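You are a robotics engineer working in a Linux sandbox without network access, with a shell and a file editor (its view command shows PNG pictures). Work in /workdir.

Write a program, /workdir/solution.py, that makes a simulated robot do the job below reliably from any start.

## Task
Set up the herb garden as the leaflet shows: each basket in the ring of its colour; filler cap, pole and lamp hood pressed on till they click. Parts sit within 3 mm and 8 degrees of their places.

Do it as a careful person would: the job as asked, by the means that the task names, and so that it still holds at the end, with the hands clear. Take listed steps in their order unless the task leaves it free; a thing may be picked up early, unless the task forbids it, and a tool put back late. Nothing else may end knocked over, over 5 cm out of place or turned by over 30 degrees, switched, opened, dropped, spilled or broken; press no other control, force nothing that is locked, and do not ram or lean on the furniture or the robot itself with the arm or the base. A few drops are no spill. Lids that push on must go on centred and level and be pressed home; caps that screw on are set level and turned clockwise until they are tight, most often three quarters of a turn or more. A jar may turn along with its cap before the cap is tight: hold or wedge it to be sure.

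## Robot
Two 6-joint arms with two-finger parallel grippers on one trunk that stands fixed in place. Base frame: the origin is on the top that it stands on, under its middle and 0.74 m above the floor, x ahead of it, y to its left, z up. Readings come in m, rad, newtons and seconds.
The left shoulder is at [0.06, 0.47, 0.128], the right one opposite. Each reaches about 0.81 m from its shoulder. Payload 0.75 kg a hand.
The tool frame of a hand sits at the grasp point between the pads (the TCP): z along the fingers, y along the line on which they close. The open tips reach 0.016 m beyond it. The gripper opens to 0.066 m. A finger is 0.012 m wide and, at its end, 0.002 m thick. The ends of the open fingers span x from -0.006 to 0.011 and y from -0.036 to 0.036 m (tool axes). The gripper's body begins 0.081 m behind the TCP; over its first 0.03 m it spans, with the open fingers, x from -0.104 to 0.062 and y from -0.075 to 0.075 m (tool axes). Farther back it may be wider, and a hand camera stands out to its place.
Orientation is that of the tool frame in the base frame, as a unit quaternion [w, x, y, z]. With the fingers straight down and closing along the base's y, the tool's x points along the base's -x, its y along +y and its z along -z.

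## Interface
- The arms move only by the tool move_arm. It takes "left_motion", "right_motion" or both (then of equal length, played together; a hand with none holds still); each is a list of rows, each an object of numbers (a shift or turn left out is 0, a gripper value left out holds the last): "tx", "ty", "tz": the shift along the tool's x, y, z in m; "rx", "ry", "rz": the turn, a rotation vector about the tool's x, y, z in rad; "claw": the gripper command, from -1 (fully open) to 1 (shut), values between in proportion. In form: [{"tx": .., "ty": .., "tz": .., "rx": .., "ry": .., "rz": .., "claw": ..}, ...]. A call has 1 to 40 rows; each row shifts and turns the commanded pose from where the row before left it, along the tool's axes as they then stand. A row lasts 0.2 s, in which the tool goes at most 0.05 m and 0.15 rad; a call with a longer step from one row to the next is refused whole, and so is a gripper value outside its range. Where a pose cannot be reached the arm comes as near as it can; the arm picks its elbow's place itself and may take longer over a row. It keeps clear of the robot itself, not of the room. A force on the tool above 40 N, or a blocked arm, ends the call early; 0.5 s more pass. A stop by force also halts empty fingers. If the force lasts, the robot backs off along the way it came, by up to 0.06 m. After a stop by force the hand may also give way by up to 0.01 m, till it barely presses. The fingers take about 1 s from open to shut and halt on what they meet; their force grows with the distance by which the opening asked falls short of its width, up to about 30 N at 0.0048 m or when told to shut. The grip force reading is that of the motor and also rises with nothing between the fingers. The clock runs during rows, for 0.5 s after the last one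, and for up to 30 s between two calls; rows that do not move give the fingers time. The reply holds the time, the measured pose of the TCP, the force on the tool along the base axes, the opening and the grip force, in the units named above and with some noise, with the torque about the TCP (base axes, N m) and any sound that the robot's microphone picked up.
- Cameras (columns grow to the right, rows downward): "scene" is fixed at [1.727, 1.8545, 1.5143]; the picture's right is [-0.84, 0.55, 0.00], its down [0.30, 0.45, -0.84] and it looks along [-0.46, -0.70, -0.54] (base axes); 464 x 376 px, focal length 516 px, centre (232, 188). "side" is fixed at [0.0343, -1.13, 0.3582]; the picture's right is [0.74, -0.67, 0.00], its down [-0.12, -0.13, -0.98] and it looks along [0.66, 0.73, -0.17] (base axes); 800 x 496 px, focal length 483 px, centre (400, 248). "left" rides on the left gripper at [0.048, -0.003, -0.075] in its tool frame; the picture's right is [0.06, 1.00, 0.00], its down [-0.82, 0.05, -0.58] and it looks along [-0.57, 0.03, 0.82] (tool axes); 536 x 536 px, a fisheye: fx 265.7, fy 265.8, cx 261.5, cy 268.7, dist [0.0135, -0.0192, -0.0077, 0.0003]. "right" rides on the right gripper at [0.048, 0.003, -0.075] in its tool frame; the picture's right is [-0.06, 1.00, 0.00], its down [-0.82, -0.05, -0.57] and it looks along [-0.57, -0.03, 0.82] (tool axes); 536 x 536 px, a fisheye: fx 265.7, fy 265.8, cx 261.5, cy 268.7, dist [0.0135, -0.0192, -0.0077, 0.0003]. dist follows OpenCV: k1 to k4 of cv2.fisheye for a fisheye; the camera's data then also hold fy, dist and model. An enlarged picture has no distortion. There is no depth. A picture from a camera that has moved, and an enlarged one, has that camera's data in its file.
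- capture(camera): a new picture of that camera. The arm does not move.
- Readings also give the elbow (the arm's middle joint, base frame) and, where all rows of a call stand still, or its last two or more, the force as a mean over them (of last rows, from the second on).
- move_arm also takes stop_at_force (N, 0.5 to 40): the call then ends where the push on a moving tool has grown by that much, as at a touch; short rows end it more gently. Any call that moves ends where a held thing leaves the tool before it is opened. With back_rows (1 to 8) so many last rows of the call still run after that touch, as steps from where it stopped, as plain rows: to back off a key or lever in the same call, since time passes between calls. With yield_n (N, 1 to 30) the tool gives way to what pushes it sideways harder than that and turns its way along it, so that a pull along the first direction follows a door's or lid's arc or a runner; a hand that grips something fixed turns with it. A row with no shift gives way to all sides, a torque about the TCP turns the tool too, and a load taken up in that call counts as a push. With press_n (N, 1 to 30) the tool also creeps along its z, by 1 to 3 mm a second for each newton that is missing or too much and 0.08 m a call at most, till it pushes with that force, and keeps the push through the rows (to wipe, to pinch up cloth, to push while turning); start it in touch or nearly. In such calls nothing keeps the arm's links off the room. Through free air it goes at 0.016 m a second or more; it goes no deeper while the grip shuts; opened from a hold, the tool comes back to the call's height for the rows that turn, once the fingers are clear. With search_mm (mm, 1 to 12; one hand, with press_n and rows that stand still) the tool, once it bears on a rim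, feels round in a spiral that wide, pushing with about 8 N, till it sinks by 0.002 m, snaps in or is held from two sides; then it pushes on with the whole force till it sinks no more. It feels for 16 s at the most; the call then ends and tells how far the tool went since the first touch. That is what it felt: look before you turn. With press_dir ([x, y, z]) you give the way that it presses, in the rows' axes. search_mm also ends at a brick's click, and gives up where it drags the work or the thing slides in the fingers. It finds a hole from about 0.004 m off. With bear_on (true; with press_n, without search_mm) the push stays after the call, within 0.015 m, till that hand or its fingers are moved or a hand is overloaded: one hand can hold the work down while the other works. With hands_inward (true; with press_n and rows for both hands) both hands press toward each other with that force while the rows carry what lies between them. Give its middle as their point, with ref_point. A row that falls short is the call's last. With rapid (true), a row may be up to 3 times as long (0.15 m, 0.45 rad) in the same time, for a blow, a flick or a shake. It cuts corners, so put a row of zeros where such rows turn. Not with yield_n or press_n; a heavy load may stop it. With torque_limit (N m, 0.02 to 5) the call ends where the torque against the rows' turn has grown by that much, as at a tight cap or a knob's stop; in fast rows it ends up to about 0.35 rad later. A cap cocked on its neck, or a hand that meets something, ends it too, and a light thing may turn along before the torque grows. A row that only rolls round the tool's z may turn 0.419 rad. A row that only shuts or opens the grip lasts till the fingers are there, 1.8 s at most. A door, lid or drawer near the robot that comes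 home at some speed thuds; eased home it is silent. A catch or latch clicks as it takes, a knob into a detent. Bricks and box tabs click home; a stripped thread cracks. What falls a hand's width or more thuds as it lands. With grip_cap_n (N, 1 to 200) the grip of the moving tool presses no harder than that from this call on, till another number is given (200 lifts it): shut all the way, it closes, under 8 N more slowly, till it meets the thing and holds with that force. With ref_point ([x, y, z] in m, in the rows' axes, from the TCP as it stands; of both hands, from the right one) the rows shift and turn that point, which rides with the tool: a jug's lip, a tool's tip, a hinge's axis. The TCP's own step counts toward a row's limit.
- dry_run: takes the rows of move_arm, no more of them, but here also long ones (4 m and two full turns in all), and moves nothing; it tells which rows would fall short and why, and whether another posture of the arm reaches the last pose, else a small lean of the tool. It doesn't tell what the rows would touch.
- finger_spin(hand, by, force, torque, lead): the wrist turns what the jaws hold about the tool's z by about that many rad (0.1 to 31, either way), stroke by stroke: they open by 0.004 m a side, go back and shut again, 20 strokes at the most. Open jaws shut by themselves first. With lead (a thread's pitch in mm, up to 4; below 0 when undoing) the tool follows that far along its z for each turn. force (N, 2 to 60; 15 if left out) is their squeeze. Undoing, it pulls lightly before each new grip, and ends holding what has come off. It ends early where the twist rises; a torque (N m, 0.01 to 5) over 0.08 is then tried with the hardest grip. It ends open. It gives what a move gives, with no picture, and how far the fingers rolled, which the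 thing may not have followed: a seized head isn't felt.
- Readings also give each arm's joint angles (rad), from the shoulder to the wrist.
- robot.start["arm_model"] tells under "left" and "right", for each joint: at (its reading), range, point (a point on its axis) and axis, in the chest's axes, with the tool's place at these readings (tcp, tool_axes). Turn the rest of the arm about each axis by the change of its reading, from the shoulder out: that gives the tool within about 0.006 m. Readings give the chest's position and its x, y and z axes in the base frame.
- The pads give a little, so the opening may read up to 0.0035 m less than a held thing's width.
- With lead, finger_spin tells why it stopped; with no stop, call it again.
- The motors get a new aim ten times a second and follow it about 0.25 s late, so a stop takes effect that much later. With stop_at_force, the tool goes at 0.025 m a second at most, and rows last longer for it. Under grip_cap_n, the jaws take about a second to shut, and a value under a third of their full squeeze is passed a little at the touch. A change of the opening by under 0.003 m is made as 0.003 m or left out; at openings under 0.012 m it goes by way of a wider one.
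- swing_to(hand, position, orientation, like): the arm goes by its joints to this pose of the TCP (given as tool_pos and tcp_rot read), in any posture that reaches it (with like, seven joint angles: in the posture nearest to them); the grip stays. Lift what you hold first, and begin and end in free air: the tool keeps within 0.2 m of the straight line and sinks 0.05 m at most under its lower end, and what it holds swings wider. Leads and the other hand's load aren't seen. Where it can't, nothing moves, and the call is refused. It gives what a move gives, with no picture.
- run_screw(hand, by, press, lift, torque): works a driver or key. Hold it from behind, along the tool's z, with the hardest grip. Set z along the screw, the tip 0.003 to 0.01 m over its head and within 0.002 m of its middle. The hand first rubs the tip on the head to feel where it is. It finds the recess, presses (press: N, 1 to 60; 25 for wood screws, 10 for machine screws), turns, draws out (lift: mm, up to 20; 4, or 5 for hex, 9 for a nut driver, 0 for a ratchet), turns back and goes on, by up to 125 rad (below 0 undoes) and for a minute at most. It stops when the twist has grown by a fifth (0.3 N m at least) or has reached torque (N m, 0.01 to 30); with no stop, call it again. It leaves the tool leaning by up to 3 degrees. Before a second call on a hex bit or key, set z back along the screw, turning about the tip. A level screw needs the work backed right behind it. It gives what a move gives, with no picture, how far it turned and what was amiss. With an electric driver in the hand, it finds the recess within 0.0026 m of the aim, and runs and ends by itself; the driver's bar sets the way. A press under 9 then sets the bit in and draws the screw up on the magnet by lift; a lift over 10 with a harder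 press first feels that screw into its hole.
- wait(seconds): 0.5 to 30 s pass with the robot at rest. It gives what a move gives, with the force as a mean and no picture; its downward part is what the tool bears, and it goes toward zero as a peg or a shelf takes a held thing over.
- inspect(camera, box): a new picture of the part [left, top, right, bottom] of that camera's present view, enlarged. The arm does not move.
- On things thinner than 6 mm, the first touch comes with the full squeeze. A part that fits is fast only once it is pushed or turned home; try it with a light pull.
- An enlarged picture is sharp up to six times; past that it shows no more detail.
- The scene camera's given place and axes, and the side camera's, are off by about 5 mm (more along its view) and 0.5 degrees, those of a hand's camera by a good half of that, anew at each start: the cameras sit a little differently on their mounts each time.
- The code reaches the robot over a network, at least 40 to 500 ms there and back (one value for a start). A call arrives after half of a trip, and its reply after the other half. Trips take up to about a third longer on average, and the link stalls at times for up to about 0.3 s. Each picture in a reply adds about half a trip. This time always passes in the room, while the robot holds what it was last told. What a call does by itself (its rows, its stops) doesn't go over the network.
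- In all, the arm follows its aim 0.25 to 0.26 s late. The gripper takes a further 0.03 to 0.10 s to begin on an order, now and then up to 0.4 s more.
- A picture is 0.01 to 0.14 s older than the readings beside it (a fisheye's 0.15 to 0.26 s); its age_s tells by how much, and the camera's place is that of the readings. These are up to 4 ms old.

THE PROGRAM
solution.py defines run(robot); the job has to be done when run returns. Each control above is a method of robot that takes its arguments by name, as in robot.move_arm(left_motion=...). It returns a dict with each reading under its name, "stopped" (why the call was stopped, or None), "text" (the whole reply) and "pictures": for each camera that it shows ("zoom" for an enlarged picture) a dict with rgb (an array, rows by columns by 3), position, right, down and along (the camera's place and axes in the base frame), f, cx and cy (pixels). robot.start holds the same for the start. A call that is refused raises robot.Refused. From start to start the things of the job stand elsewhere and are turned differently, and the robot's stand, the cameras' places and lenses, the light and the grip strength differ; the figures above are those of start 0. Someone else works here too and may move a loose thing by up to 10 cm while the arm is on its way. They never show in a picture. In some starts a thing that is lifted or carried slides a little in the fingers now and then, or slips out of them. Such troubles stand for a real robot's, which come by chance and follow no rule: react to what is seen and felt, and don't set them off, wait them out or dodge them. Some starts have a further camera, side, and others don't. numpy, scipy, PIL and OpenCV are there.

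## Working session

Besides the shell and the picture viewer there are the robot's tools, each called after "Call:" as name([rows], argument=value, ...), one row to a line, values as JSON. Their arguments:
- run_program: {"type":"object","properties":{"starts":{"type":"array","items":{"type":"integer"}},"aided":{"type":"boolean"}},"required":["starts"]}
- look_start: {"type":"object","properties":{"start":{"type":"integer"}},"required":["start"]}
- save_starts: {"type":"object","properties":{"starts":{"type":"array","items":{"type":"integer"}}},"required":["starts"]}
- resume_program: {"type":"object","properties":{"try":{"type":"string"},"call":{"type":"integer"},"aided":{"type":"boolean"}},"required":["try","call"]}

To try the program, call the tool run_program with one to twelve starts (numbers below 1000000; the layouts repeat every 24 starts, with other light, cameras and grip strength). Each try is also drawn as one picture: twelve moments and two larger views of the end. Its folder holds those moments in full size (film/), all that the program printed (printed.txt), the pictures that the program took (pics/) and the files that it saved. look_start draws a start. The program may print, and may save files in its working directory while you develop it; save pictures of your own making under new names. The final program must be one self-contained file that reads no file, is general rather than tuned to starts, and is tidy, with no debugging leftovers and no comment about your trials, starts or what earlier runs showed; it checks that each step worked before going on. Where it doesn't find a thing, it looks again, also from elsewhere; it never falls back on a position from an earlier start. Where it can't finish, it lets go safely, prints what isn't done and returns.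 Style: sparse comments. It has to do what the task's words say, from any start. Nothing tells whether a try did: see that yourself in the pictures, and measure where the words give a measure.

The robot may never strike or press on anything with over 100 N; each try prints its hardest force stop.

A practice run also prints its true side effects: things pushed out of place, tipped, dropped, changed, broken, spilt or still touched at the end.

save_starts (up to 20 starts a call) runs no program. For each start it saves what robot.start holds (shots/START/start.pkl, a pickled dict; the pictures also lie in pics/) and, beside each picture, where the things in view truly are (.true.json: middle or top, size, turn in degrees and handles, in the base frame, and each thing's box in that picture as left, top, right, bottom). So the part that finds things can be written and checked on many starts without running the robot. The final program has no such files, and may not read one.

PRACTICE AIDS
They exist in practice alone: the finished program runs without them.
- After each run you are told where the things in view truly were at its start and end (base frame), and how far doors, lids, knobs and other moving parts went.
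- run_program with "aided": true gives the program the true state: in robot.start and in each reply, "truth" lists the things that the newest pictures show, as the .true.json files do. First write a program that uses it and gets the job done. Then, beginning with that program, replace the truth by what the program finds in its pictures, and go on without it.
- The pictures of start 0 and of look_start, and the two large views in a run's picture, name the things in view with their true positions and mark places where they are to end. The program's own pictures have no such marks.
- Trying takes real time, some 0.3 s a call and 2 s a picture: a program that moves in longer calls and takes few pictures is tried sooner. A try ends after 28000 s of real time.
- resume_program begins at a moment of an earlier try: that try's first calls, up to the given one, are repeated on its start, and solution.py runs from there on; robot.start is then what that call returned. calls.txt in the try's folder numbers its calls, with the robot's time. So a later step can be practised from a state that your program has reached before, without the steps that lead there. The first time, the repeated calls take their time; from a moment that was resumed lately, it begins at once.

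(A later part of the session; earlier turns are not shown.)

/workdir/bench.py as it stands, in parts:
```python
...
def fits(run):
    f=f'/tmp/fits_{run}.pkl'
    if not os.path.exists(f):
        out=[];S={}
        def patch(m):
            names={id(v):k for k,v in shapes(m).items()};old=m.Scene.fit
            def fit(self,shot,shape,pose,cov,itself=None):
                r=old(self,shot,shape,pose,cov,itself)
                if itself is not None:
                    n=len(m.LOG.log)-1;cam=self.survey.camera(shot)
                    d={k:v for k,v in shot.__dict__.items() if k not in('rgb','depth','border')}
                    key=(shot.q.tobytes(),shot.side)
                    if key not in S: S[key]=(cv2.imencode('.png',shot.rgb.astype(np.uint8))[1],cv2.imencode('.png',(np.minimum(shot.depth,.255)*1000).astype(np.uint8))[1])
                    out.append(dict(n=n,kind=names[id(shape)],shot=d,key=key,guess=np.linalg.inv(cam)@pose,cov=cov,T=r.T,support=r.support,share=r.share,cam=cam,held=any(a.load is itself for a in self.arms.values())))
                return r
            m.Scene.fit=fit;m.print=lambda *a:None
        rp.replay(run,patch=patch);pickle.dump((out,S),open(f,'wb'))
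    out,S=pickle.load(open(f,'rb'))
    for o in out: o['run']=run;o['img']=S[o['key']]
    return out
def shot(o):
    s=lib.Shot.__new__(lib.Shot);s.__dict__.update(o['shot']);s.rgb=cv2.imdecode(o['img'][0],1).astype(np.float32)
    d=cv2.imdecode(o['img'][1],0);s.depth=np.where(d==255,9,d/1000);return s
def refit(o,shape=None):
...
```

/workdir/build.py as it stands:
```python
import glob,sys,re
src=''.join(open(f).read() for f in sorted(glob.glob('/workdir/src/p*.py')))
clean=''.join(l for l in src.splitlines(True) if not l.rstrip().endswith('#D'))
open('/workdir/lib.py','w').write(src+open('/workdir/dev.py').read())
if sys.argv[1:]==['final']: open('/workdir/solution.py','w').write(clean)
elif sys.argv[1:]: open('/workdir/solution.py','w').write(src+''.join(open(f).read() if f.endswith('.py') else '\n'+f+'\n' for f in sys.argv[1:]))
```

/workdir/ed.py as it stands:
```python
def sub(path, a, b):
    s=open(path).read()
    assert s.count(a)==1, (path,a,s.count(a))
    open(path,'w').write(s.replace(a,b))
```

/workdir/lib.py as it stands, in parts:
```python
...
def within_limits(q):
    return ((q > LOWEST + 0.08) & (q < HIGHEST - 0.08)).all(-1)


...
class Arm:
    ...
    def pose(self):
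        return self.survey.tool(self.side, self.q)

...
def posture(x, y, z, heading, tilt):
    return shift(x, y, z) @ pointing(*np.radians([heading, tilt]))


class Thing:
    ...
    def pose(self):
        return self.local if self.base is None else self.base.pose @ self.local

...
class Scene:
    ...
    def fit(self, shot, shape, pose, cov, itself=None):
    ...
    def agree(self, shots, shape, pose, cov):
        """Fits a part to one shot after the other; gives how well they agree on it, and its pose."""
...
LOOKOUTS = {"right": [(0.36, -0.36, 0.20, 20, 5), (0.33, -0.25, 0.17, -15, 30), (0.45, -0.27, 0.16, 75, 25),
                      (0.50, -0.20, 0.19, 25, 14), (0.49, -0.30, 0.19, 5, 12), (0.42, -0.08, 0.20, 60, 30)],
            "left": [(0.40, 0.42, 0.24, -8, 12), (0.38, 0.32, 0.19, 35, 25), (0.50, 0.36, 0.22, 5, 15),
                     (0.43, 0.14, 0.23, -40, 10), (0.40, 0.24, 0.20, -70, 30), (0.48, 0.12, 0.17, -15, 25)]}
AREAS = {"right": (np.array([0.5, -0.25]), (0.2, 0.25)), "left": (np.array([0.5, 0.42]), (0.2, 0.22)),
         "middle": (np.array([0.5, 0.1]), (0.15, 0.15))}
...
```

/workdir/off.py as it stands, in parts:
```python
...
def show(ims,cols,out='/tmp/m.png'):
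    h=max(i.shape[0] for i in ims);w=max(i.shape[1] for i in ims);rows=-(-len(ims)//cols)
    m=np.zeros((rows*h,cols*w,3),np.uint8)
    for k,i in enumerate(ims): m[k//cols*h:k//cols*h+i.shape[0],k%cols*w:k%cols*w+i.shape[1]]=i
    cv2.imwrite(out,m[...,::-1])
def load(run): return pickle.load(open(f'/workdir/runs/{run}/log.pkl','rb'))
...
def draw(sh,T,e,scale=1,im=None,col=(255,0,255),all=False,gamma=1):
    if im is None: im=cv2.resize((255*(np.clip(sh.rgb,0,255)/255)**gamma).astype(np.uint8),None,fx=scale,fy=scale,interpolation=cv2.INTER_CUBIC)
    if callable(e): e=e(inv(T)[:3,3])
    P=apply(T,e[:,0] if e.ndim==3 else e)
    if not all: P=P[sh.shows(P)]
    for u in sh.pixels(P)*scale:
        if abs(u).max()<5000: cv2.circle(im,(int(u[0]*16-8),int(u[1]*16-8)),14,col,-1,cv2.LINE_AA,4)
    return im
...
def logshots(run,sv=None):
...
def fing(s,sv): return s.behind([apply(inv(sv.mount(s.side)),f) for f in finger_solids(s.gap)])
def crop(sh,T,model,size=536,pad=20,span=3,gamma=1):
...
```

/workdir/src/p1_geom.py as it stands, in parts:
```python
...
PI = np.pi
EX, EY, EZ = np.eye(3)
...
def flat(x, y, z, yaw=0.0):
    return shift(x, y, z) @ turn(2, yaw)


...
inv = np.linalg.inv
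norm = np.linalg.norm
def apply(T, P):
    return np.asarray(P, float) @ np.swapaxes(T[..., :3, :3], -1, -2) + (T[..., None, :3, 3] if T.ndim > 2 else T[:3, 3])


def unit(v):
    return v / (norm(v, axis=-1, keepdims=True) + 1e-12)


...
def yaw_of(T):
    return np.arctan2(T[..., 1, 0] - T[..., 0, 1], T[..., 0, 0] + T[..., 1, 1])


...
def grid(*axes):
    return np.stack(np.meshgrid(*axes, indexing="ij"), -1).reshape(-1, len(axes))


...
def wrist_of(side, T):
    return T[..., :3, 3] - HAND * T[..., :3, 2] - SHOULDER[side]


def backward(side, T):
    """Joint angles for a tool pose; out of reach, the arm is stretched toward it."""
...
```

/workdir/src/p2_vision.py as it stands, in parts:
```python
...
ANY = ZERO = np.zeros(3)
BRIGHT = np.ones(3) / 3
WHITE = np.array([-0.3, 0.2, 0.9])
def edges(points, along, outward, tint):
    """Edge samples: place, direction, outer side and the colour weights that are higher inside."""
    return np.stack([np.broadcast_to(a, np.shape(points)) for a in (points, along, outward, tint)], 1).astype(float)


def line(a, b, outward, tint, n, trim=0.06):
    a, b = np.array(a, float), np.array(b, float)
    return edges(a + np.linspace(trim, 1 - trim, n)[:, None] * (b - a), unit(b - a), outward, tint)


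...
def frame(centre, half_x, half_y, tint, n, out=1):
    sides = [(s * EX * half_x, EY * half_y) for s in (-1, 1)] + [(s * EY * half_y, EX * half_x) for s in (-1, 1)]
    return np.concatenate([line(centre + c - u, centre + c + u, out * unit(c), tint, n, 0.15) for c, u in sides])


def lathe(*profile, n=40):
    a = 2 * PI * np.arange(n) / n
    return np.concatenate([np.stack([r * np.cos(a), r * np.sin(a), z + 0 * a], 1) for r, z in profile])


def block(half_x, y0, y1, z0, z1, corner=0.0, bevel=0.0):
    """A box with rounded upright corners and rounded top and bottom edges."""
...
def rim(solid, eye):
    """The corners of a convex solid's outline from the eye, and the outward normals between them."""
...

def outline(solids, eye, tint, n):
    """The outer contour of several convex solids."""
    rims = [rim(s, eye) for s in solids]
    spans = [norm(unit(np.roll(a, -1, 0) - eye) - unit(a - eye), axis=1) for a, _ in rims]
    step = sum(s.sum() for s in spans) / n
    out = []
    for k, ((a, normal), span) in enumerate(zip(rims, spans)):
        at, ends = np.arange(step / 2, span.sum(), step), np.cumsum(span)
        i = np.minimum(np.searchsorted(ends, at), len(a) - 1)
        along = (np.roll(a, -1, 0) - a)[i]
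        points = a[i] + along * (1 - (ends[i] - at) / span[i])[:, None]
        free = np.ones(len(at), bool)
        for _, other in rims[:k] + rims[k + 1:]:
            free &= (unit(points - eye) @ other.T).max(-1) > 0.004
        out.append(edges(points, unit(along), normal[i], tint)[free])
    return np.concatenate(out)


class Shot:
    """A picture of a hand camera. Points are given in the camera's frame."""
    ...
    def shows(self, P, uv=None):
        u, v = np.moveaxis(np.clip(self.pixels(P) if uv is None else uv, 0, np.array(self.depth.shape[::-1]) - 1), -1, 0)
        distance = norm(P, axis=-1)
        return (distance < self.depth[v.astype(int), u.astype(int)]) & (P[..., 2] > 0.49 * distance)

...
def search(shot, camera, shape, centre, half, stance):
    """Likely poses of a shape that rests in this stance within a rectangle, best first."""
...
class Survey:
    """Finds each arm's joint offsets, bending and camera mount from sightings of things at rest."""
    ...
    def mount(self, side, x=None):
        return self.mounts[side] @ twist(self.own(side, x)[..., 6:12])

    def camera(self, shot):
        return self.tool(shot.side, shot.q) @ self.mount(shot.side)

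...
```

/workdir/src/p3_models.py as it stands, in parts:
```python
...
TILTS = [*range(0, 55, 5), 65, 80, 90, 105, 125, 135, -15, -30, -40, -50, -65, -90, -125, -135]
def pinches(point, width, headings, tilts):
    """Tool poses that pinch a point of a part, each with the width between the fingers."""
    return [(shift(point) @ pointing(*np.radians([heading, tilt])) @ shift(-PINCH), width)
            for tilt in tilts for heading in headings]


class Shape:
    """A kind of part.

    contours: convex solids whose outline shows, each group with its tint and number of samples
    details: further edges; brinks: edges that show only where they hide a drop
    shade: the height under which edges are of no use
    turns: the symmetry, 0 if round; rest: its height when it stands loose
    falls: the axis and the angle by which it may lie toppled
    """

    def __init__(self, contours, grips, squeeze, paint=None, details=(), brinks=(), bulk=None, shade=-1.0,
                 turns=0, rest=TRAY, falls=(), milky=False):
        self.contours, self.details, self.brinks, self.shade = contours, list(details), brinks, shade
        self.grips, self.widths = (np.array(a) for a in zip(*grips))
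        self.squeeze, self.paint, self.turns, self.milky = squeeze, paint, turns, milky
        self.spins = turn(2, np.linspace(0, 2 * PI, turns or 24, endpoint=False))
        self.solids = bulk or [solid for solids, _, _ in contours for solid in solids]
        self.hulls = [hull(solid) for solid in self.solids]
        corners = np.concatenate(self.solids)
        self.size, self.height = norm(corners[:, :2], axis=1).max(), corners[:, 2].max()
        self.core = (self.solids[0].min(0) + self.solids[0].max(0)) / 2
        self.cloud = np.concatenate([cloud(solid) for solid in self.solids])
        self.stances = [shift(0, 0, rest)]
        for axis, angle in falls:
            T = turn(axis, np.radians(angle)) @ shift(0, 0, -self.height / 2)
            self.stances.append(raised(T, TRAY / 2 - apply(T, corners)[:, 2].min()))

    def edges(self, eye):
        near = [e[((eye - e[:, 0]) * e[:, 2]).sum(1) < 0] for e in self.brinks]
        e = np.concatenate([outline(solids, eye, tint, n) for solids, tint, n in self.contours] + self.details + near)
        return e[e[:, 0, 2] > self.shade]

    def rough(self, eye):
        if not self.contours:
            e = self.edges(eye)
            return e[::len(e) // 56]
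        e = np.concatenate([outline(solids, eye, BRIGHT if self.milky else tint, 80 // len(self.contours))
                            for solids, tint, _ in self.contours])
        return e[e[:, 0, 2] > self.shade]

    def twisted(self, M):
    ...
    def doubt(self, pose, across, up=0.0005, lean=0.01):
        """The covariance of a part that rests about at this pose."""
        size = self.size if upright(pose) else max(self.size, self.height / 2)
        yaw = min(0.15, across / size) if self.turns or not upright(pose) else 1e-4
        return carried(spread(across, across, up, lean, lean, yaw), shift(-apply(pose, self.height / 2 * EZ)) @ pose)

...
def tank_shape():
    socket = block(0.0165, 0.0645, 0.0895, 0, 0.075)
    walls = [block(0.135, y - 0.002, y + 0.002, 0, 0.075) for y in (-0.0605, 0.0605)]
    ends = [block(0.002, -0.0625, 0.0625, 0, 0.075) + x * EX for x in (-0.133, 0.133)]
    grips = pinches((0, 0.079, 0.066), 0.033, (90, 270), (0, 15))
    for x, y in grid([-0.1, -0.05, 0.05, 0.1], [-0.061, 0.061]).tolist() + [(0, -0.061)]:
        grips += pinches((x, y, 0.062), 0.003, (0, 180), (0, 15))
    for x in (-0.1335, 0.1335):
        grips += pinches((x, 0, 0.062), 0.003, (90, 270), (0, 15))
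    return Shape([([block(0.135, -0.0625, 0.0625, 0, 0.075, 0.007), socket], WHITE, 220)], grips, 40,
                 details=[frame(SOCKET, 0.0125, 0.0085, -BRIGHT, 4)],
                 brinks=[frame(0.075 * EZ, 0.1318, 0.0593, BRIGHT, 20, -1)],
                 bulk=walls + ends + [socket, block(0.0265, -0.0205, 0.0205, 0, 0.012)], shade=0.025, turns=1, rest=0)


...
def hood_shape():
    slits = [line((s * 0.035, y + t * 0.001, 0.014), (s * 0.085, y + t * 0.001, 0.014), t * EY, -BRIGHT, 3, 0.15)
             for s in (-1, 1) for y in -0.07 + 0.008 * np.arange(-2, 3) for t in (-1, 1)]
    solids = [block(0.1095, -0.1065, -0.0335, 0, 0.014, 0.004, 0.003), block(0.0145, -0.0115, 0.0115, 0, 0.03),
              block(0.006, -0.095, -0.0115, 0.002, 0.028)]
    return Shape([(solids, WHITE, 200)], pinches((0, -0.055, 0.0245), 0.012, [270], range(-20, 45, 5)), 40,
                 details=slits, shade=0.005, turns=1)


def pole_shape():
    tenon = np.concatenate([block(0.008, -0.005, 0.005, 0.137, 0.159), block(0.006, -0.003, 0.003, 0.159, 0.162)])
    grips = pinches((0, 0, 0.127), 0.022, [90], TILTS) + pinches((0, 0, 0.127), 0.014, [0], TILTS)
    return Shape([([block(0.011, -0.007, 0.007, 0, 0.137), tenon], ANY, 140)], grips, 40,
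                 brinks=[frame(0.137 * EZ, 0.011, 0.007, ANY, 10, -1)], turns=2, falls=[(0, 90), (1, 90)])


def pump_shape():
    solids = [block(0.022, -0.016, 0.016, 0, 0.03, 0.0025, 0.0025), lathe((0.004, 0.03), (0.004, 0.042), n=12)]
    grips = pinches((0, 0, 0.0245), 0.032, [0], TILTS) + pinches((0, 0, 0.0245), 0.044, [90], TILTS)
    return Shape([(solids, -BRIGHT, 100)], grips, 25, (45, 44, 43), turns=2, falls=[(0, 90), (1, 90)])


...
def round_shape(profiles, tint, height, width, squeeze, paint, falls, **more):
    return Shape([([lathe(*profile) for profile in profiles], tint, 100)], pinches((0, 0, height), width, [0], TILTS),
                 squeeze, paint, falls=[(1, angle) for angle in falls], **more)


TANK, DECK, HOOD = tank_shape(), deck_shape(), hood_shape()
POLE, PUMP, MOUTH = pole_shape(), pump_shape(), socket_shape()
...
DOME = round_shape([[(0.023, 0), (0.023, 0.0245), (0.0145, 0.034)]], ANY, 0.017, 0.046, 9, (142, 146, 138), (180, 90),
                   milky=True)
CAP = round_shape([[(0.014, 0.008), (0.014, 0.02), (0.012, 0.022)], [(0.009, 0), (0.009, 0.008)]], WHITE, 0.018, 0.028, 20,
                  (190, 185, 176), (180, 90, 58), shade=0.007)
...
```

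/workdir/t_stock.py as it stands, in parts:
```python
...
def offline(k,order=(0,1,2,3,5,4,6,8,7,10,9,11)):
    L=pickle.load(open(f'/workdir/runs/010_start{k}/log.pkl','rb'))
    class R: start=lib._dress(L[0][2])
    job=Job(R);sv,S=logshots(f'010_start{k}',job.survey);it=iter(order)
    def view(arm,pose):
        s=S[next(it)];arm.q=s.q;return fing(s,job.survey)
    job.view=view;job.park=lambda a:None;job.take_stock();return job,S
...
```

View /tmp/m.png

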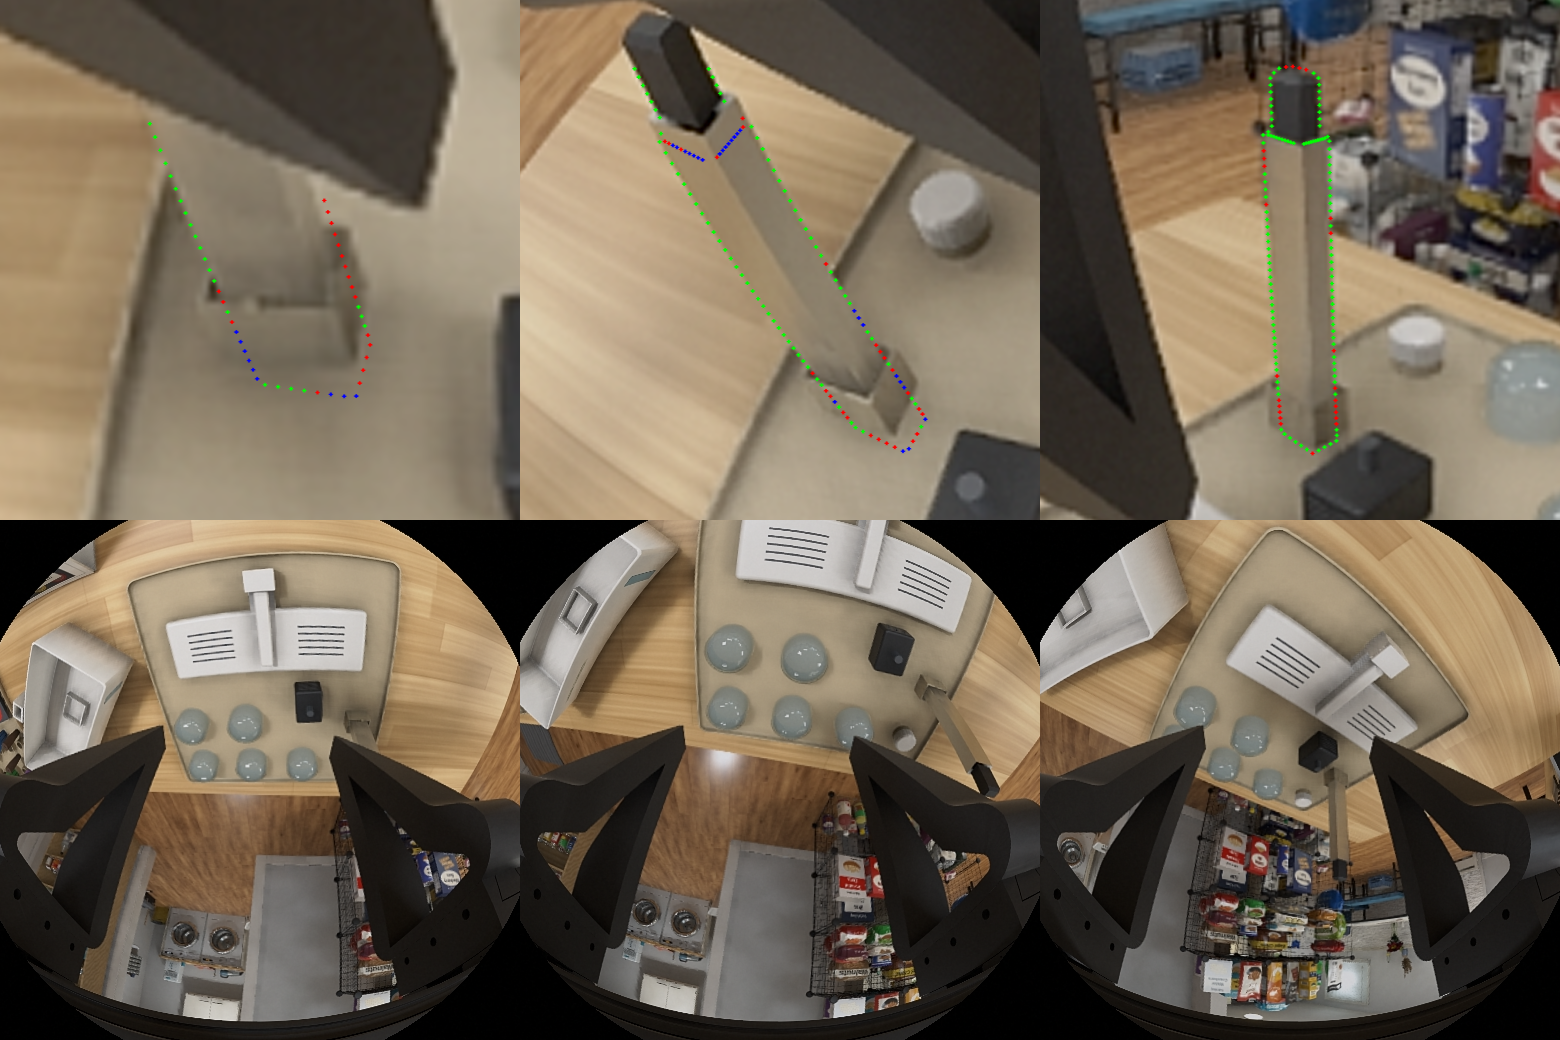

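```bash
cd /workdir && cat > a.py <<'E'
from ed import sub
sub('src/p2_vision.py','''def outline(solids, eye, tint, n):
    """The outer contour of several convex solids."""
    rims = [rim(s, eye) for s in solids]
    spans = [norm(unit(np.roll(a, -1, 0) - eye) - unit(a - eye), axis=1) for a, _ in rims]
    step = sum(s.sum() for s in spans) / n
    out = []
    for k, ((a, normal), span) in enumerate(zip(rims, spans)):
        at, ends = np.arange(step / 2, span.sum(), step), np.cumsum(span)
''','''def outline(contours, eye, density=1.0):
    """The outer contour of convex solids, each given with its tint and number of samples."""
    rims = [rim(solid, eye) for solid, _, _ in contours]
    out = []
    for k, ((a, normal), (_, tint, n)) in enumerate(zip(rims, contours)):
        span = norm(unit(np.roll(a, -1, 0) - eye) - unit(a - eye), axis=1)
        at, ends = np.arange(0.5, density * n) * span.sum() / (density * n + 0.5), np.cumsum(span)
''')
sub('src/p3_models.py','''    contours: convex solids whose outline shows, each group with its tint and number of samples''','''    contours: convex solids whose outline shows, each with its tint and number of samples''')
sub('src/p3_models.py','''bulk or [solid for solids, _, _ in contours for solid in solids]''','''bulk or [solid for solid, _, _ in contours]''')
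sub('src/p3_models.py','''        e = np.concatenate([outline(solids, eye, tint, n) for solids, tint, n in self.contours] + self.details + near)
''','''        e = np.concatenate(outline(self.contours, eye) + self.details + near)
''')
sub('src/p2_vision.py','''    return np.concatenate(out)


class Shot''','''    return out


class Shot''')
sub('src/p3_models.py','''        e = np.concatenate([outline(solids, eye, BRIGHT if self.milky else tint, 80 // len(self.contours))
                            for solids, tint, _ in self.contours])
        return e[e[:, 0, 2] > self.shade]
''','''        e = np.concatenate(outline(self.contours, eye, 80 / sum(n for _, _, n in self.contours)))
        if self.milky:
            e[:, 3] = BRIGHT
        return e[e[:, 0, 2] > self.shade]
''')
sub('src/p3_models.py','''Shape([([block(0.135, -0.0625, 0.0625, 0, 0.075, 0.007), socket], WHITE, 220)], grips''','''Shape([(block(0.135, -0.0625, 0.0625, 0, 0.075, 0.007), WHITE, 175), (socket, WHITE, 45)], grips''')
sub('src/p3_models.py','''    solids = [block(0.1095, -0.1065, -0.0335, 0, 0.014, 0.004, 0.003), block(0.0145, -0.0115, 0.0115, 0, 0.03),
              block(0.006, -0.095, -0.0115, 0.002, 0.028)]
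    return Shape([(solids, WHITE, 200)], pinches''','''    contours = [(block(0.1095, -0.1065, -0.0335, 0, 0.014, 0.004, 0.003), WHITE, 126),
                (block(0.0145, -0.0115, 0.0115, 0, 0.03), WHITE, 28), (block(0.006, -0.095, -0.0115, 0.002, 0.028), WHITE, 46)]
    return Shape(contours, pinches''')
sub('src/p3_models.py','''    return Shape([([block(0.011, -0.007, 0.007, 0, 0.137), tenon], ANY, 140)], grips, 40,
                 brinks=[frame(0.137 * EZ, 0.011, 0.007, ANY, 10, -1)], turns=2, falls=[(0, 90), (1, 90)])''','''    return Shape([(block(0.011, -0.007, 0.007, 0, 0.137), ANY, 100), (tenon, -BRIGHT, 80)], grips, 40,
                 brinks=[frame(0.137 * EZ, 0.011, 0.007, ANY, 8, -1)], shade=0.026, turns=2, falls=[(0, 90), (1, 90)])''')
sub('src/p3_models.py','''    solids = [block(0.022, -0.016, 0.016, 0, 0.03, 0.0025, 0.0025), lathe((0.004, 0.03), (0.004, 0.042), n=12)]
''','''    contours = [(block(0.022, -0.016, 0.016, 0, 0.03, 0.0025, 0.0025), -BRIGHT, 82),
                (lathe((0.004, 0.03), (0.004, 0.042), n=12), -BRIGHT, 18)]
''')
sub('src/p3_models.py','''Shape([(solids, -BRIGHT, 100)], grips, 25''','''Shape(contours, grips, 25''')
sub('src/p3_models.py','''    return Shape([([lathe(*profile) for profile in profiles], tint, 100)], pinches((0, 0, height), width, [0], TILTS),
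                 squeeze, paint, falls=[(1, angle) for angle in falls], **more)''','''    sizes = [norm(np.ptp(lathe(*profile), axis=0)) for profile in profiles]
    contours = [(lathe(*profile), tint, 100 * size / sum(sizes)) for profile, size in zip(profiles, sizes)]
    return Shape(contours, pinches((0, 0, height), width, [0], TILTS), squeeze, paint,
                 falls=[(1, angle) for angle in falls], **more)''')
E
python3 a.py && python3 build.py && (python3 t_stock.py 0 2 3 4 > /tmp/a.txt & python3 t_stock.py 5 6 7 8 > /tmp/b.txt; wait; cat /tmp/a.txt /tmp/b.txt)
```

```text
0 21 21.1s tank [-0.7 -4.2] deck [-0.7 -4.5] pole [0.527 0.523 0.004] 91.0 cap [0.604 0.527 0.002]
   domes [4.3, 71.1, 3.7, 3.6, 2.6]
   z [16.  4.  0.  1.  3.  2.  2.  2.  2.  2.  2.  2.  3.  3.  4.  4.  5.  5.  3.  4.  2.] lean 0.026
2 21 18.7s tank [ 9.2 -0.8] deck [8.1 0.4] pole [0.548 0.522 0.002] 92.0 cap [0.622 0.521 0.002]
   domes [8.7, 8.7, 66.0, 13.0, 8.8]
   z [16.  4.  0.  5.  4.  4.  2.  2.  4.  2.  3.  3.  4.  2.  5.  4.  5.  1.  3.  2.  2.] lean 0.031
3 21 18.7s tank [0.2 0.5] deck [-0.8  0.4] pole [0.533 0.534 0.002] 81.0 cap [0.618 0.547 0.002]
   domes [62.9, 0.4, 0.5, 0.9, 2.1]
   z [16.  4.  0.  6.  5.  4.  2.  2.  3.  4.  4.  3.  2.  3.  6.  5.  6.  5.  4.  2.  2.] lean 0.026
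4 21 18.0s tank [-1.  -2.9] deck [-4.3 -1.1] pole [0.534 0.533 0.001] 81.0 cap [0.618 0.541 0.004]
   domes [72.8, 2.0, 4.3, 4.4, 2.7]
   z [16.  4.  0.  5.  4.  4.  3.  2.  3.  3.  1.  3.  4.  3.  6.  5.  5.  4.  5.  1.  4.] lean 0.025
5 21 21.0s tank [-5.3 -4. ] deck [-4.3 -3.8] pole [0.517 0.503 0.003] 158.0 cap [0.592 0.507 0.004]
   domes [71.7, 6.4, 7.5, 6.3, 7.2]
   z [16.  4.  0.  4.  3.  3.  2.  3.  3.  3.  3.  3.  3.  3.  5.  6.  6.  6.  5.  3.  4.] lean 0.030
6 21 19.0s tank [1.4 0.3] deck [ 1.1 -0. ] pole [0.54  0.521 0.002] 85.0 cap [0.615 0.514 0.002]
   domes [72.0, 2.6, 2.3, 1.3, 5.4]
   z [16.  4.  0.  3.  5.  3.  2.  2.  4.  4.  3.  1.  2.  2.  5.  5.  5.  5.  2.  2.  2.] lean 0.033
7 21 19.5s tank [0.1 2.2] deck [1.4 2.2] pole [0.521 0.535 0.003] 94.0 cap [0.594 0.539 0.003]
   domes [76.4, 2.9, 2.0, 2.8, 1.4]
   z [16.  4.  0.  5.  5.  5.  2.  3.  4.  4.  2.  3.  4.  4.  6.  6.  7.  7.  4.  3.  3.] lean 0.030
8 21 21.5s tank [-3.8 -6. ] deck [-6.7 -4.2] pole [0.524 0.528 0.002] 91.0 cap [0.599 0.526 0.002]
   domes [70.1, 4.9, 6.6, 6.5, 7.3]
   z [16.  4.  0.  2.  3.  2.  1.  2.  2.  3.  3.  3.  2.  3.  4.  5.  4.  5.  2.  2.  2.] lean 0.025
```

```bash
cd /workdir && grep -n "pole" runs/012_start5/dbg.txt | head -8; cat > a.py <<'E'
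from t_stock import *
import sys
job,S=offline(5)
job.things=[t for t in job.things if t.name!='pole']
sh=[fing(S[i],job.survey) for i in (6,8,7)]
for s in sh:
    for T in search(s,job.survey.camera(s),POLE,*AREAS['left'],POLE.stances[0]):
        order=[s]+[o for o in sh if o is not s]
        sc,P=job.agree(order,POLE,T,POLE.doubt(T,.003,.003,.01))
        print(T[:3,3].round(3),np.degrees(yaw_of(T)).round(),'->',round(sc,2),P[:3,3].round(3),np.degrees(yaw_of(P)).round())
    print()
ims=[]
for yaw in (158,88):
  for s in sh:
    T=flat(.517,.503,.004,np.radians(yaw))
    f=job.fit(s,POLE,T,POLE.doubt(T,.004,.003))
    print(f.support,f.share,f.pose[:3,3],np.degrees(yaw_of(f.pose)))
    ims.append(crop(s,f.T,POLE.edges,520,gamma=.75))
show(ims,3)
E
python3 a.py
```

```text
54:  38 pole 1
622: 716 install pole [0.5144 0.5009 0.004 ] [0.0137 1.     0.0119 0.0114] tilt 0
624: 720   track pole 0.806 1 [  3.3  -4.2  -0.7  -8.9  -1.4 104.9]
627: 724   track pole 0.706 1 [-0.   1.1  0.7  6.7  1.6  0.7]
633: 727 SETBACK the pole is not between the fingers
638: 736 install pole [0.5151 0.5035 0.004 ] [0.0137 1.     0.0119 0.0114] tilt 0
640: 739   track pole 0.835 1 [ 0.2 -3.3 -0.6 -9.3 -0.2  3.3]
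642: 742   track pole 0.729 1 [0.2 0.9 0.7 8.5 0.8 0.6]
[0.347 0.4   0.004] 46.0 -> 0.0 [0.347 0.4   0.004] 46.0
[0.344 0.397 0.004] 115.0 -> 0.0 [0.344 0.397 0.004] 115.0
[0.353 0.412 0.004] 115.0 -> 0.0 [0.353 0.412 0.004] 115.0
[0.329 0.397 0.004] 92.0 -> 0.0 [0.329 0.397 0.004] 92.0
[0.35  0.41  0.004] 0.0 -> 0.0 [0.35  0.41  0.004] 0.0
[0.365 0.397 0.004] 160.0 -> 0.0 [0.365 0.397 0.004] 160.0
[0.332 0.422 0.004] 115.0 -> 0.0 [0.332 0.422 0.004] 115.0
[0.38  0.43  0.004] 92.0 -> 0.0 [0.38  0.43  0.004] 92.0
[0.335 0.43  0.004] 138.0 -> 0.0 [0.335 0.43  0.004] 138.0
[0.392 0.4   0.004] 160.0 -> 0.0 [0.392 0.4   0.004] 160.0

[0.515 0.502 0.004] 160.0 -> 0.82 [0.517 0.503 0.003] 158.0
[0.518 0.505 0.004] 115.0 -> 0.73 [0.516 0.502 0.004] 121.0
[0.515 0.502 0.004] 23.0 -> 0.68 [0.512 0.498 0.005] 8.0
[0.395 0.331 0.004] 69.0 -> 0.0 [0.395 0.331 0.004] 69.0
[0.5   0.484 0.004] 138.0 -> 0.48 [0.501 0.484 0.009] 135.0
[0.335 0.304 0.004] 115.0 -> 0.0 [0.335 0.304 0.004] 115.0
[0.395 0.331 0.004] 138.0 -> 0.0 [0.395 0.331 0.004] 138.0
[0.5   0.484 0.004] 23.0 -> 0.59 [0.501 0.485 0.008] 19.0
[0.647 0.524 0.004] 46.0 -> 0.56 [0.648 0.523 0.008] 49.0
[0.5   0.484 0.004] 92.0 -> 0.78 [0.518 0.505 0.002] 94.0

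[0.44  0.352 0.004] 115.0 -> 0.0 [0.44  0.352 0.004] 115.0
[0.44  0.334 0.004] 92.0 -> 0.0 [0.44  0.334 0.004] 92.0
[0.437 0.352 0.004] 46.0 -> 0.0 [0.437 0.352 0.004] 46.0
[0.674 0.514 0.004] 23.0 -> 0.0 [0.674 0.514 0.004] 23.0
[0.677 0.484 0.004] 46.0 -> 0.0 [0.677 0.484 0.004] 46.0
[0.674 0.511 0.004] 138.0 -> 0.0 [0.674 0.511 0.004] 138.0
[0.686 0.49  0.004] 46.0 -> 0.0 [0.686 0.49  0.004] 46.0
[0.677 0.511 0.004] 92.0 -> 0.0 [0.677 0.511 0.004] 92.0
[0.683 0.518 0.004] 0.0 -> 0.0 [0.683 0.518 0.004] 0.0
[0.695 0.53  0.004] 23.0 -> 0.0 [0.695 0.53  0.004] 23.0

0.875 0.43410852713178294 [0.5162 0.5028 0.0028] 158.30952566466445
0.8248175182481752 1.0 [0.5159 0.5027 0.0034] 155.96960232526123
0.7424242424242424 0.5076923076923077 [0.5167 0.5026 0.0048] 157.757665542011
0.8833333333333333 0.46875 [0.5163 0.5031 0.0041] 91.44607131948707
0.9 1.0 [0.5169 0.5038 0.0031] 91.76038320146031
0.75 0.48484848484848486 [0.5167 0.5028 0.0041] 93.2228807955337
```

View /tmp/m.png

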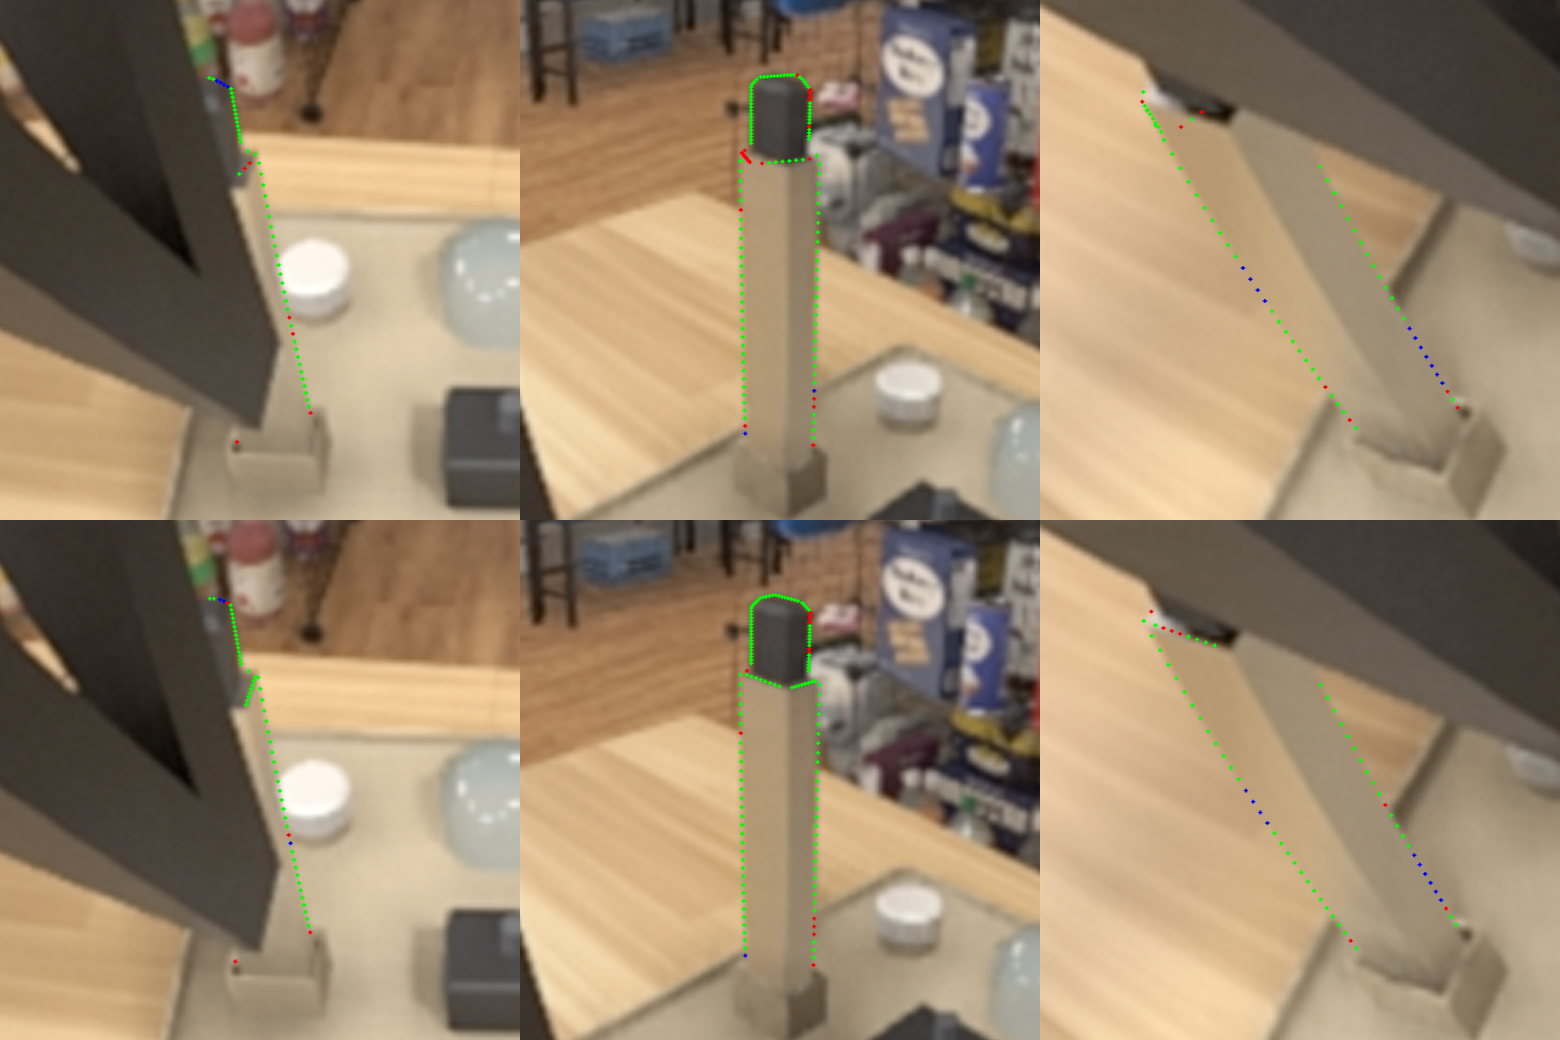

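```bash
cd /workdir && cat > a.py <<'E'
from ed import sub
sub('src/p3_models.py','''    return Shape([(block(0.011, -0.007, 0.007, 0, 0.137), ANY, 100), (tenon, -BRIGHT, 80)], grips, 40,
                 brinks=[frame(0.137 * EZ, 0.011, 0.007, ANY, 8, -1)], shade=0.026, turns=2, falls=[(0, 90), (1, 90)])''','''    creases = [line((x, y, 0.03), (x, y, 0.137), (-x, -y, 0), ANY, 24) for x, y in grid([-0.011, 0.011], [-0.007, 0.007])]
    return Shape([(block(0.011, -0.007, 0.007, 0, 0.137), ANY, 70), (tenon, -BRIGHT, 70)], grips, 40,
                 brinks=[frame(0.137 * EZ, 0.011, 0.007, ANY, 10, -1), *creases], shade=0.026, turns=2, falls=[(0, 90), (1, 90)])''')
sub('src/p3_models.py','min(0.15, across / size)','min(0.25, across / size)')
sub('src/p2_vision.py','return edges(a + np.linspace(trim, 1 - trim, n)[:, None] * (b - a), unit(b - a), outward, tint)','return edges(a + np.linspace(trim, 1 - trim, n)[:, None] * (b - a), unit(b - a), unit(np.array(outward)), tint)')
E
python3 a.py && python3 build.py && cat > a.py <<'E'
from t_stock import *
import sys
for k in map(int,sys.argv[1:]):
    job,S=offline(k)
    print(k,job.pole.pose[:3,3].round(3),np.degrees(yaw_of(job.pole.pose)).round())
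    P=job.pole.pose
    job.things=[t for t in job.things if t.name!='pole']
    sh=[fing(S[i],job.survey) for i in (7,6,8)]
    out=[]
    for yaw in range(0,180,20):
        T=flat(*P[:3,3],np.radians(yaw))
        sc,Q=max((job.agree([s]+[o for o in sh if o is not s],POLE,T,POLE.doubt(T,.003,.003,.01)) for s in sh),key=lambda f:f[0])
        out.append('%d>%d:%.2f'%(yaw,np.degrees(yaw_of(Q)),sc))
    print('  ',*out)
E
(python3 a.py 0 2 3 4 > /tmp/a.txt & python3 a.py 5 6 7 8 > /tmp/b.txt; wait; cat /tmp/a.txt /tmp/b.txt)
```

```text
0 [0.528 0.524 0.004] 92.0
   0>-23:0.81 20>4:0.76 40>4:0.80 60>91:0.90 80>91:0.90 100>92:0.91 120>152:0.81 140>155:0.81 160>156:0.82
2 [0.547 0.521 0.002] 91.0
   0>-22:0.76 20>23:0.73 40>24:0.74 60>92:0.90 80>92:0.90 100>92:0.90 120>91:0.82 140>153:0.76 160>157:0.77
3 [0.538 0.545 0.005] 86.0
   0>13:0.80 20>19:0.81 40>13:0.79 60>87:0.89 80>87:0.88 100>87:0.88 120>87:0.89 140>140:0.84 160>152:0.87
4 [0.5  0.42 0.  ] 0.0
   0>0:0.00 20>20:0.00 40>40:0.00 60>59:0.00 80>80:0.00 100>100:0.00 120>119:0.00 140>140:0.00 160>160:0.00
5 [0.517 0.503 0.004] 94.0
   0>-24:0.71 20>15:0.74 40>14:0.72 60>93:0.86 80>94:0.86 100>94:0.86 120>94:0.86 140>153:0.74 160>157:0.72
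6 [0.54  0.522 0.002] 85.0
   0>11:0.73 20>11:0.73 40>19:0.75 60>85:0.93 80>85:0.94 100>85:0.94 120>146:0.75 140>145:0.80 160>146:0.79
7 [0.519 0.534 0.002] 95.0
   0>-20:0.72 20>9:0.68 40>9:0.72 60>95:0.85 80>95:0.85 100>95:0.85 120>95:0.85 140>157:0.73 160>159:0.74
8 [0.524 0.528 0.003] 91.0
   0>-25:0.73 20>13:0.68 40>17:0.71 60>90:0.87 80>90:0.88 100>90:0.88 120>90:0.88 140>154:0.75 160>155:0.74
```

```bash
cd /workdir && cat > a.py <<'E'
from t_stock import *
import sys
job,S=offline(4)
job.things=[t for t in job.things if t.name!='pole']
sh=[fing(S[i],job.survey) for i in (6,8,7)]
ims=[]
for s in sh:
    for T in search(s,job.survey.camera(s),POLE,*AREAS['left'],POLE.stances[0])[:10]:
        if norm(T[:2,3]-[.534,.533])>.04: continue
        order=[s]+[o for o in sh if o is not s]
        sc,P=job.agree(order,POLE,T,POLE.doubt(T,.003,.003,.01))
        print(T[:3,3].round(3),np.degrees(yaw_of(T)).round(),'->',round(sc,2),P[:3,3].round(3),np.degrees(yaw_of(P)).round())
    T=flat(.534,.533,.004,np.radians(85))
    f=job.fit(s,POLE,T,POLE.doubt(T,.004,.003))
    print(f.support,f.share,f.pose[:3,3],np.degrees(yaw_of(f.pose)))
    ims.append(draw(s,f.T,POLE.edges))
show(ims,3)
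E
python3 a.py
```

```text
0.7692307692307693 0.08176100628930817 [0.5308 0.5379 0.004 ] 81.15179329365861
[0.527 0.526 0.004] 23.0 -> 0.64 [0.523 0.52  0.005] 26.0
[0.53  0.53  0.004] 138.0 -> 0.58 [0.529 0.529 0.003] 139.0
[0.524 0.524 0.004] 69.0 -> 0.6 [0.524 0.524 0.005] 76.0
0.8192771084337349 1.0 [0.5356 0.5384 0.0062] 85.10601375942551
0.7340425531914894 0.5911949685534591 [0.5368 0.537  0.0041] 84.06799446539601
```

View /tmp/m.png

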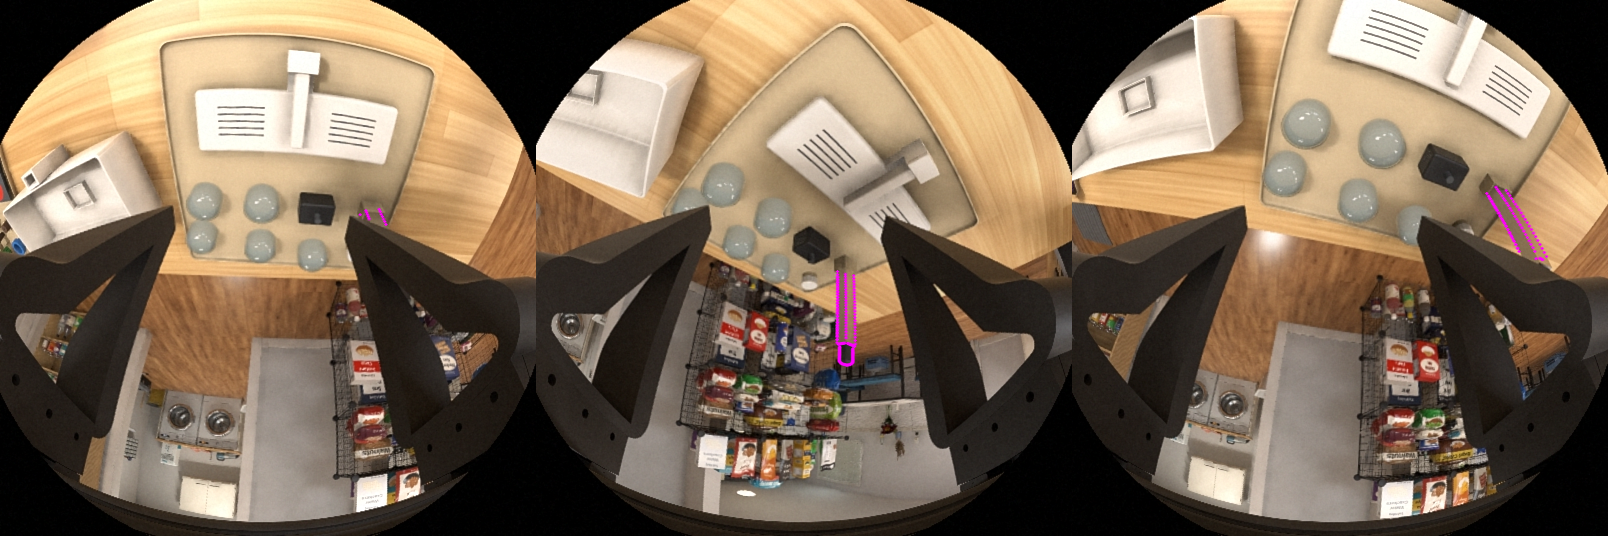

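```bash
cd /workdir && cat > a.py <<'E'
from t_stock import *
sv,things=pickle.load(open('/tmp/job0.pkl','rb'))
sv0=Survey(sv.mounts)
_,S=logshots('010_start0',sv0);s=fing(S[6],sv0)
def shares(at):
    T=posture(*at);C=T@sv0.mount('left');out=[]
    for shape,ps in ((POLE,[(.51,.5),(.55,.5),(.51,.55),(.55,.55)]),(CAP,[(.59,.5),(.63,.5),(.59,.555),(.63,.555)]),(DOME,[(.61,.3),(.63,.38),(.63,.46),(.53,.3)]),(HOOD,[(.34,.42)])):
        v=[]
        for p in ps:
            M=inv(C)@flat(*p,.004,PI/2);e=shape.edges(inv(M)[:3,3]);v.append(s.shows(apply(M,e[:,0])).mean())
        out.append(min(v) if shape is not DOME else np.mean(v))
    q=backward('left',T)
    return np.array(out).round(2),round(norm(wrist_of('left',T)),3),bool(within_limits(q)),C[:3,3].round(3)
for at in LOOKOUTS['left'][:3]: print(at,*shares(at))
res=[]
for x in (.42,.46,.5,.54):
  for y in (.42,.46,.5,.54,.58):
    for z in (.23,.26):
      for h in (-40,-20,0,20,40):
        for t in (15,30):
            at=(x,y,z,h,t);r=shares(at)
            if r[1]<.585 and r[2] and min(r[0][:2])>.9: res.append((at,r))
for at,r in sorted(res,key=lambda a:-a[1][0].sum())[:25]: print(at,*r)
E
python3 a.py
```

```text
(0.4, 0.42, 0.24, -8, 12) [0.05 0.   0.94 1.  ] 0.431 True [0.337 0.425 0.304]
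(0.38, 0.32, 0.19, 35, 25) [1.   1.   0.84 1.  ] 0.402 True [0.32  0.273 0.238]
(0.5, 0.36, 0.22, 5, 15) [0.7  0.51 1.   0.61] 0.495 True [0.434 0.35  0.28 ]
(0.42, 0.42, 0.26, -40, 15) [1. 1. 1. 1.] 0.457 True [0.367 0.46  0.32 ]
(0.42, 0.54, 0.26, -40, 30) [1. 1. 1. 1.] 0.438 True [0.357 0.588 0.301]
(0.46, 0.46, 0.26, -40, 15) [1.   1.   1.   0.99] 0.486 True [0.407 0.5   0.32 ]
(0.42, 0.58, 0.26, -40, 30) [1.   1.   0.97 1.  ] 0.451 True [0.357 0.628 0.301]
(0.46, 0.58, 0.26, -40, 30) [1.   1.   0.97 1.  ] 0.478 True [0.397 0.628 0.301]
(0.42, 0.5, 0.26, -40, 30) [0.95 1.   1.   1.  ] 0.427 True [0.357 0.548 0.301]
(0.46, 0.42, 0.26, -20, 15) [1.   1.   1.   0.94] 0.48 True [0.396 0.439 0.32 ]
(0.46, 0.54, 0.26, -40, 30) [1.   1.   1.   0.94] 0.464 True [0.397 0.588 0.301]
(0.42, 0.42, 0.26, 40, 15) [1.   1.   0.93 1.  ] 0.464 True [0.372 0.374 0.32 ]
(0.46, 0.5, 0.26, -40, 15) [1.   1.   0.93 1.  ] 0.489 True [0.407 0.54  0.32 ]
(0.42, 0.54, 0.26, -20, 30) [1.   1.   1.   0.92] 0.418 True [0.344 0.564 0.301]
(0.42, 0.58, 0.26, -20, 30) [1.   1.   1.   0.92] 0.43 True [0.344 0.604 0.301]
(0.46, 0.58, 0.23, -40, 30) [1.   1.   0.92 1.  ] 0.459 True [0.397 0.628 0.271]
(0.42, 0.42, 0.23, -40, 15) [1.   1.   0.91 1.  ] 0.436 True [0.367 0.46  0.29 ]
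(0.42, 0.46, 0.26, -40, 30) [1.   1.   1.   0.91] 0.42 True [0.357 0.508 0.301]
(0.42, 0.58, 0.23, -40, 30) [1.   1.   0.91 1.  ] 0.432 True [0.357 0.628 0.271]
(0.46, 0.42, 0.26, 40, 15) [1.   1.   1.   0.91] 0.492 True [0.412 0.374 0.32 ]
(0.5, 0.5, 0.26, -40, 15) [1.   1.   0.95 0.96] 0.52 True [0.447 0.54  0.32 ]
(0.42, 0.46, 0.23, -40, 30) [0.97 1.   1.   0.93] 0.399 True [0.357 0.508 0.271]
(0.46, 0.42, 0.26, -40, 15) [1.  1.  1.  0.9] 0.486 True [0.407 0.46  0.32 ]
(0.46, 0.42, 0.23, -40, 15) [1.   1.   1.   0.89] 0.466 True [0.407 0.46  0.29 ]
(0.42, 0.46, 0.26, 20, 15) [1.   1.   0.9  0.99] 0.451 True [0.359 0.434 0.32 ]
(0.42, 0.42, 0.23, 40, 15) [1.   1.   0.89 0.99] 0.443 True [0.372 0.374 0.29 ]
(0.46, 0.42, 0.23, 40, 15) [1.   1.   0.98 0.9 ] 0.473 True [0.412 0.374 0.29 ]
(0.46, 0.54, 0.23, -40, 30) [0.94 1.   1.   0.94] 0.445 True [0.397 0.588 0.271]
```

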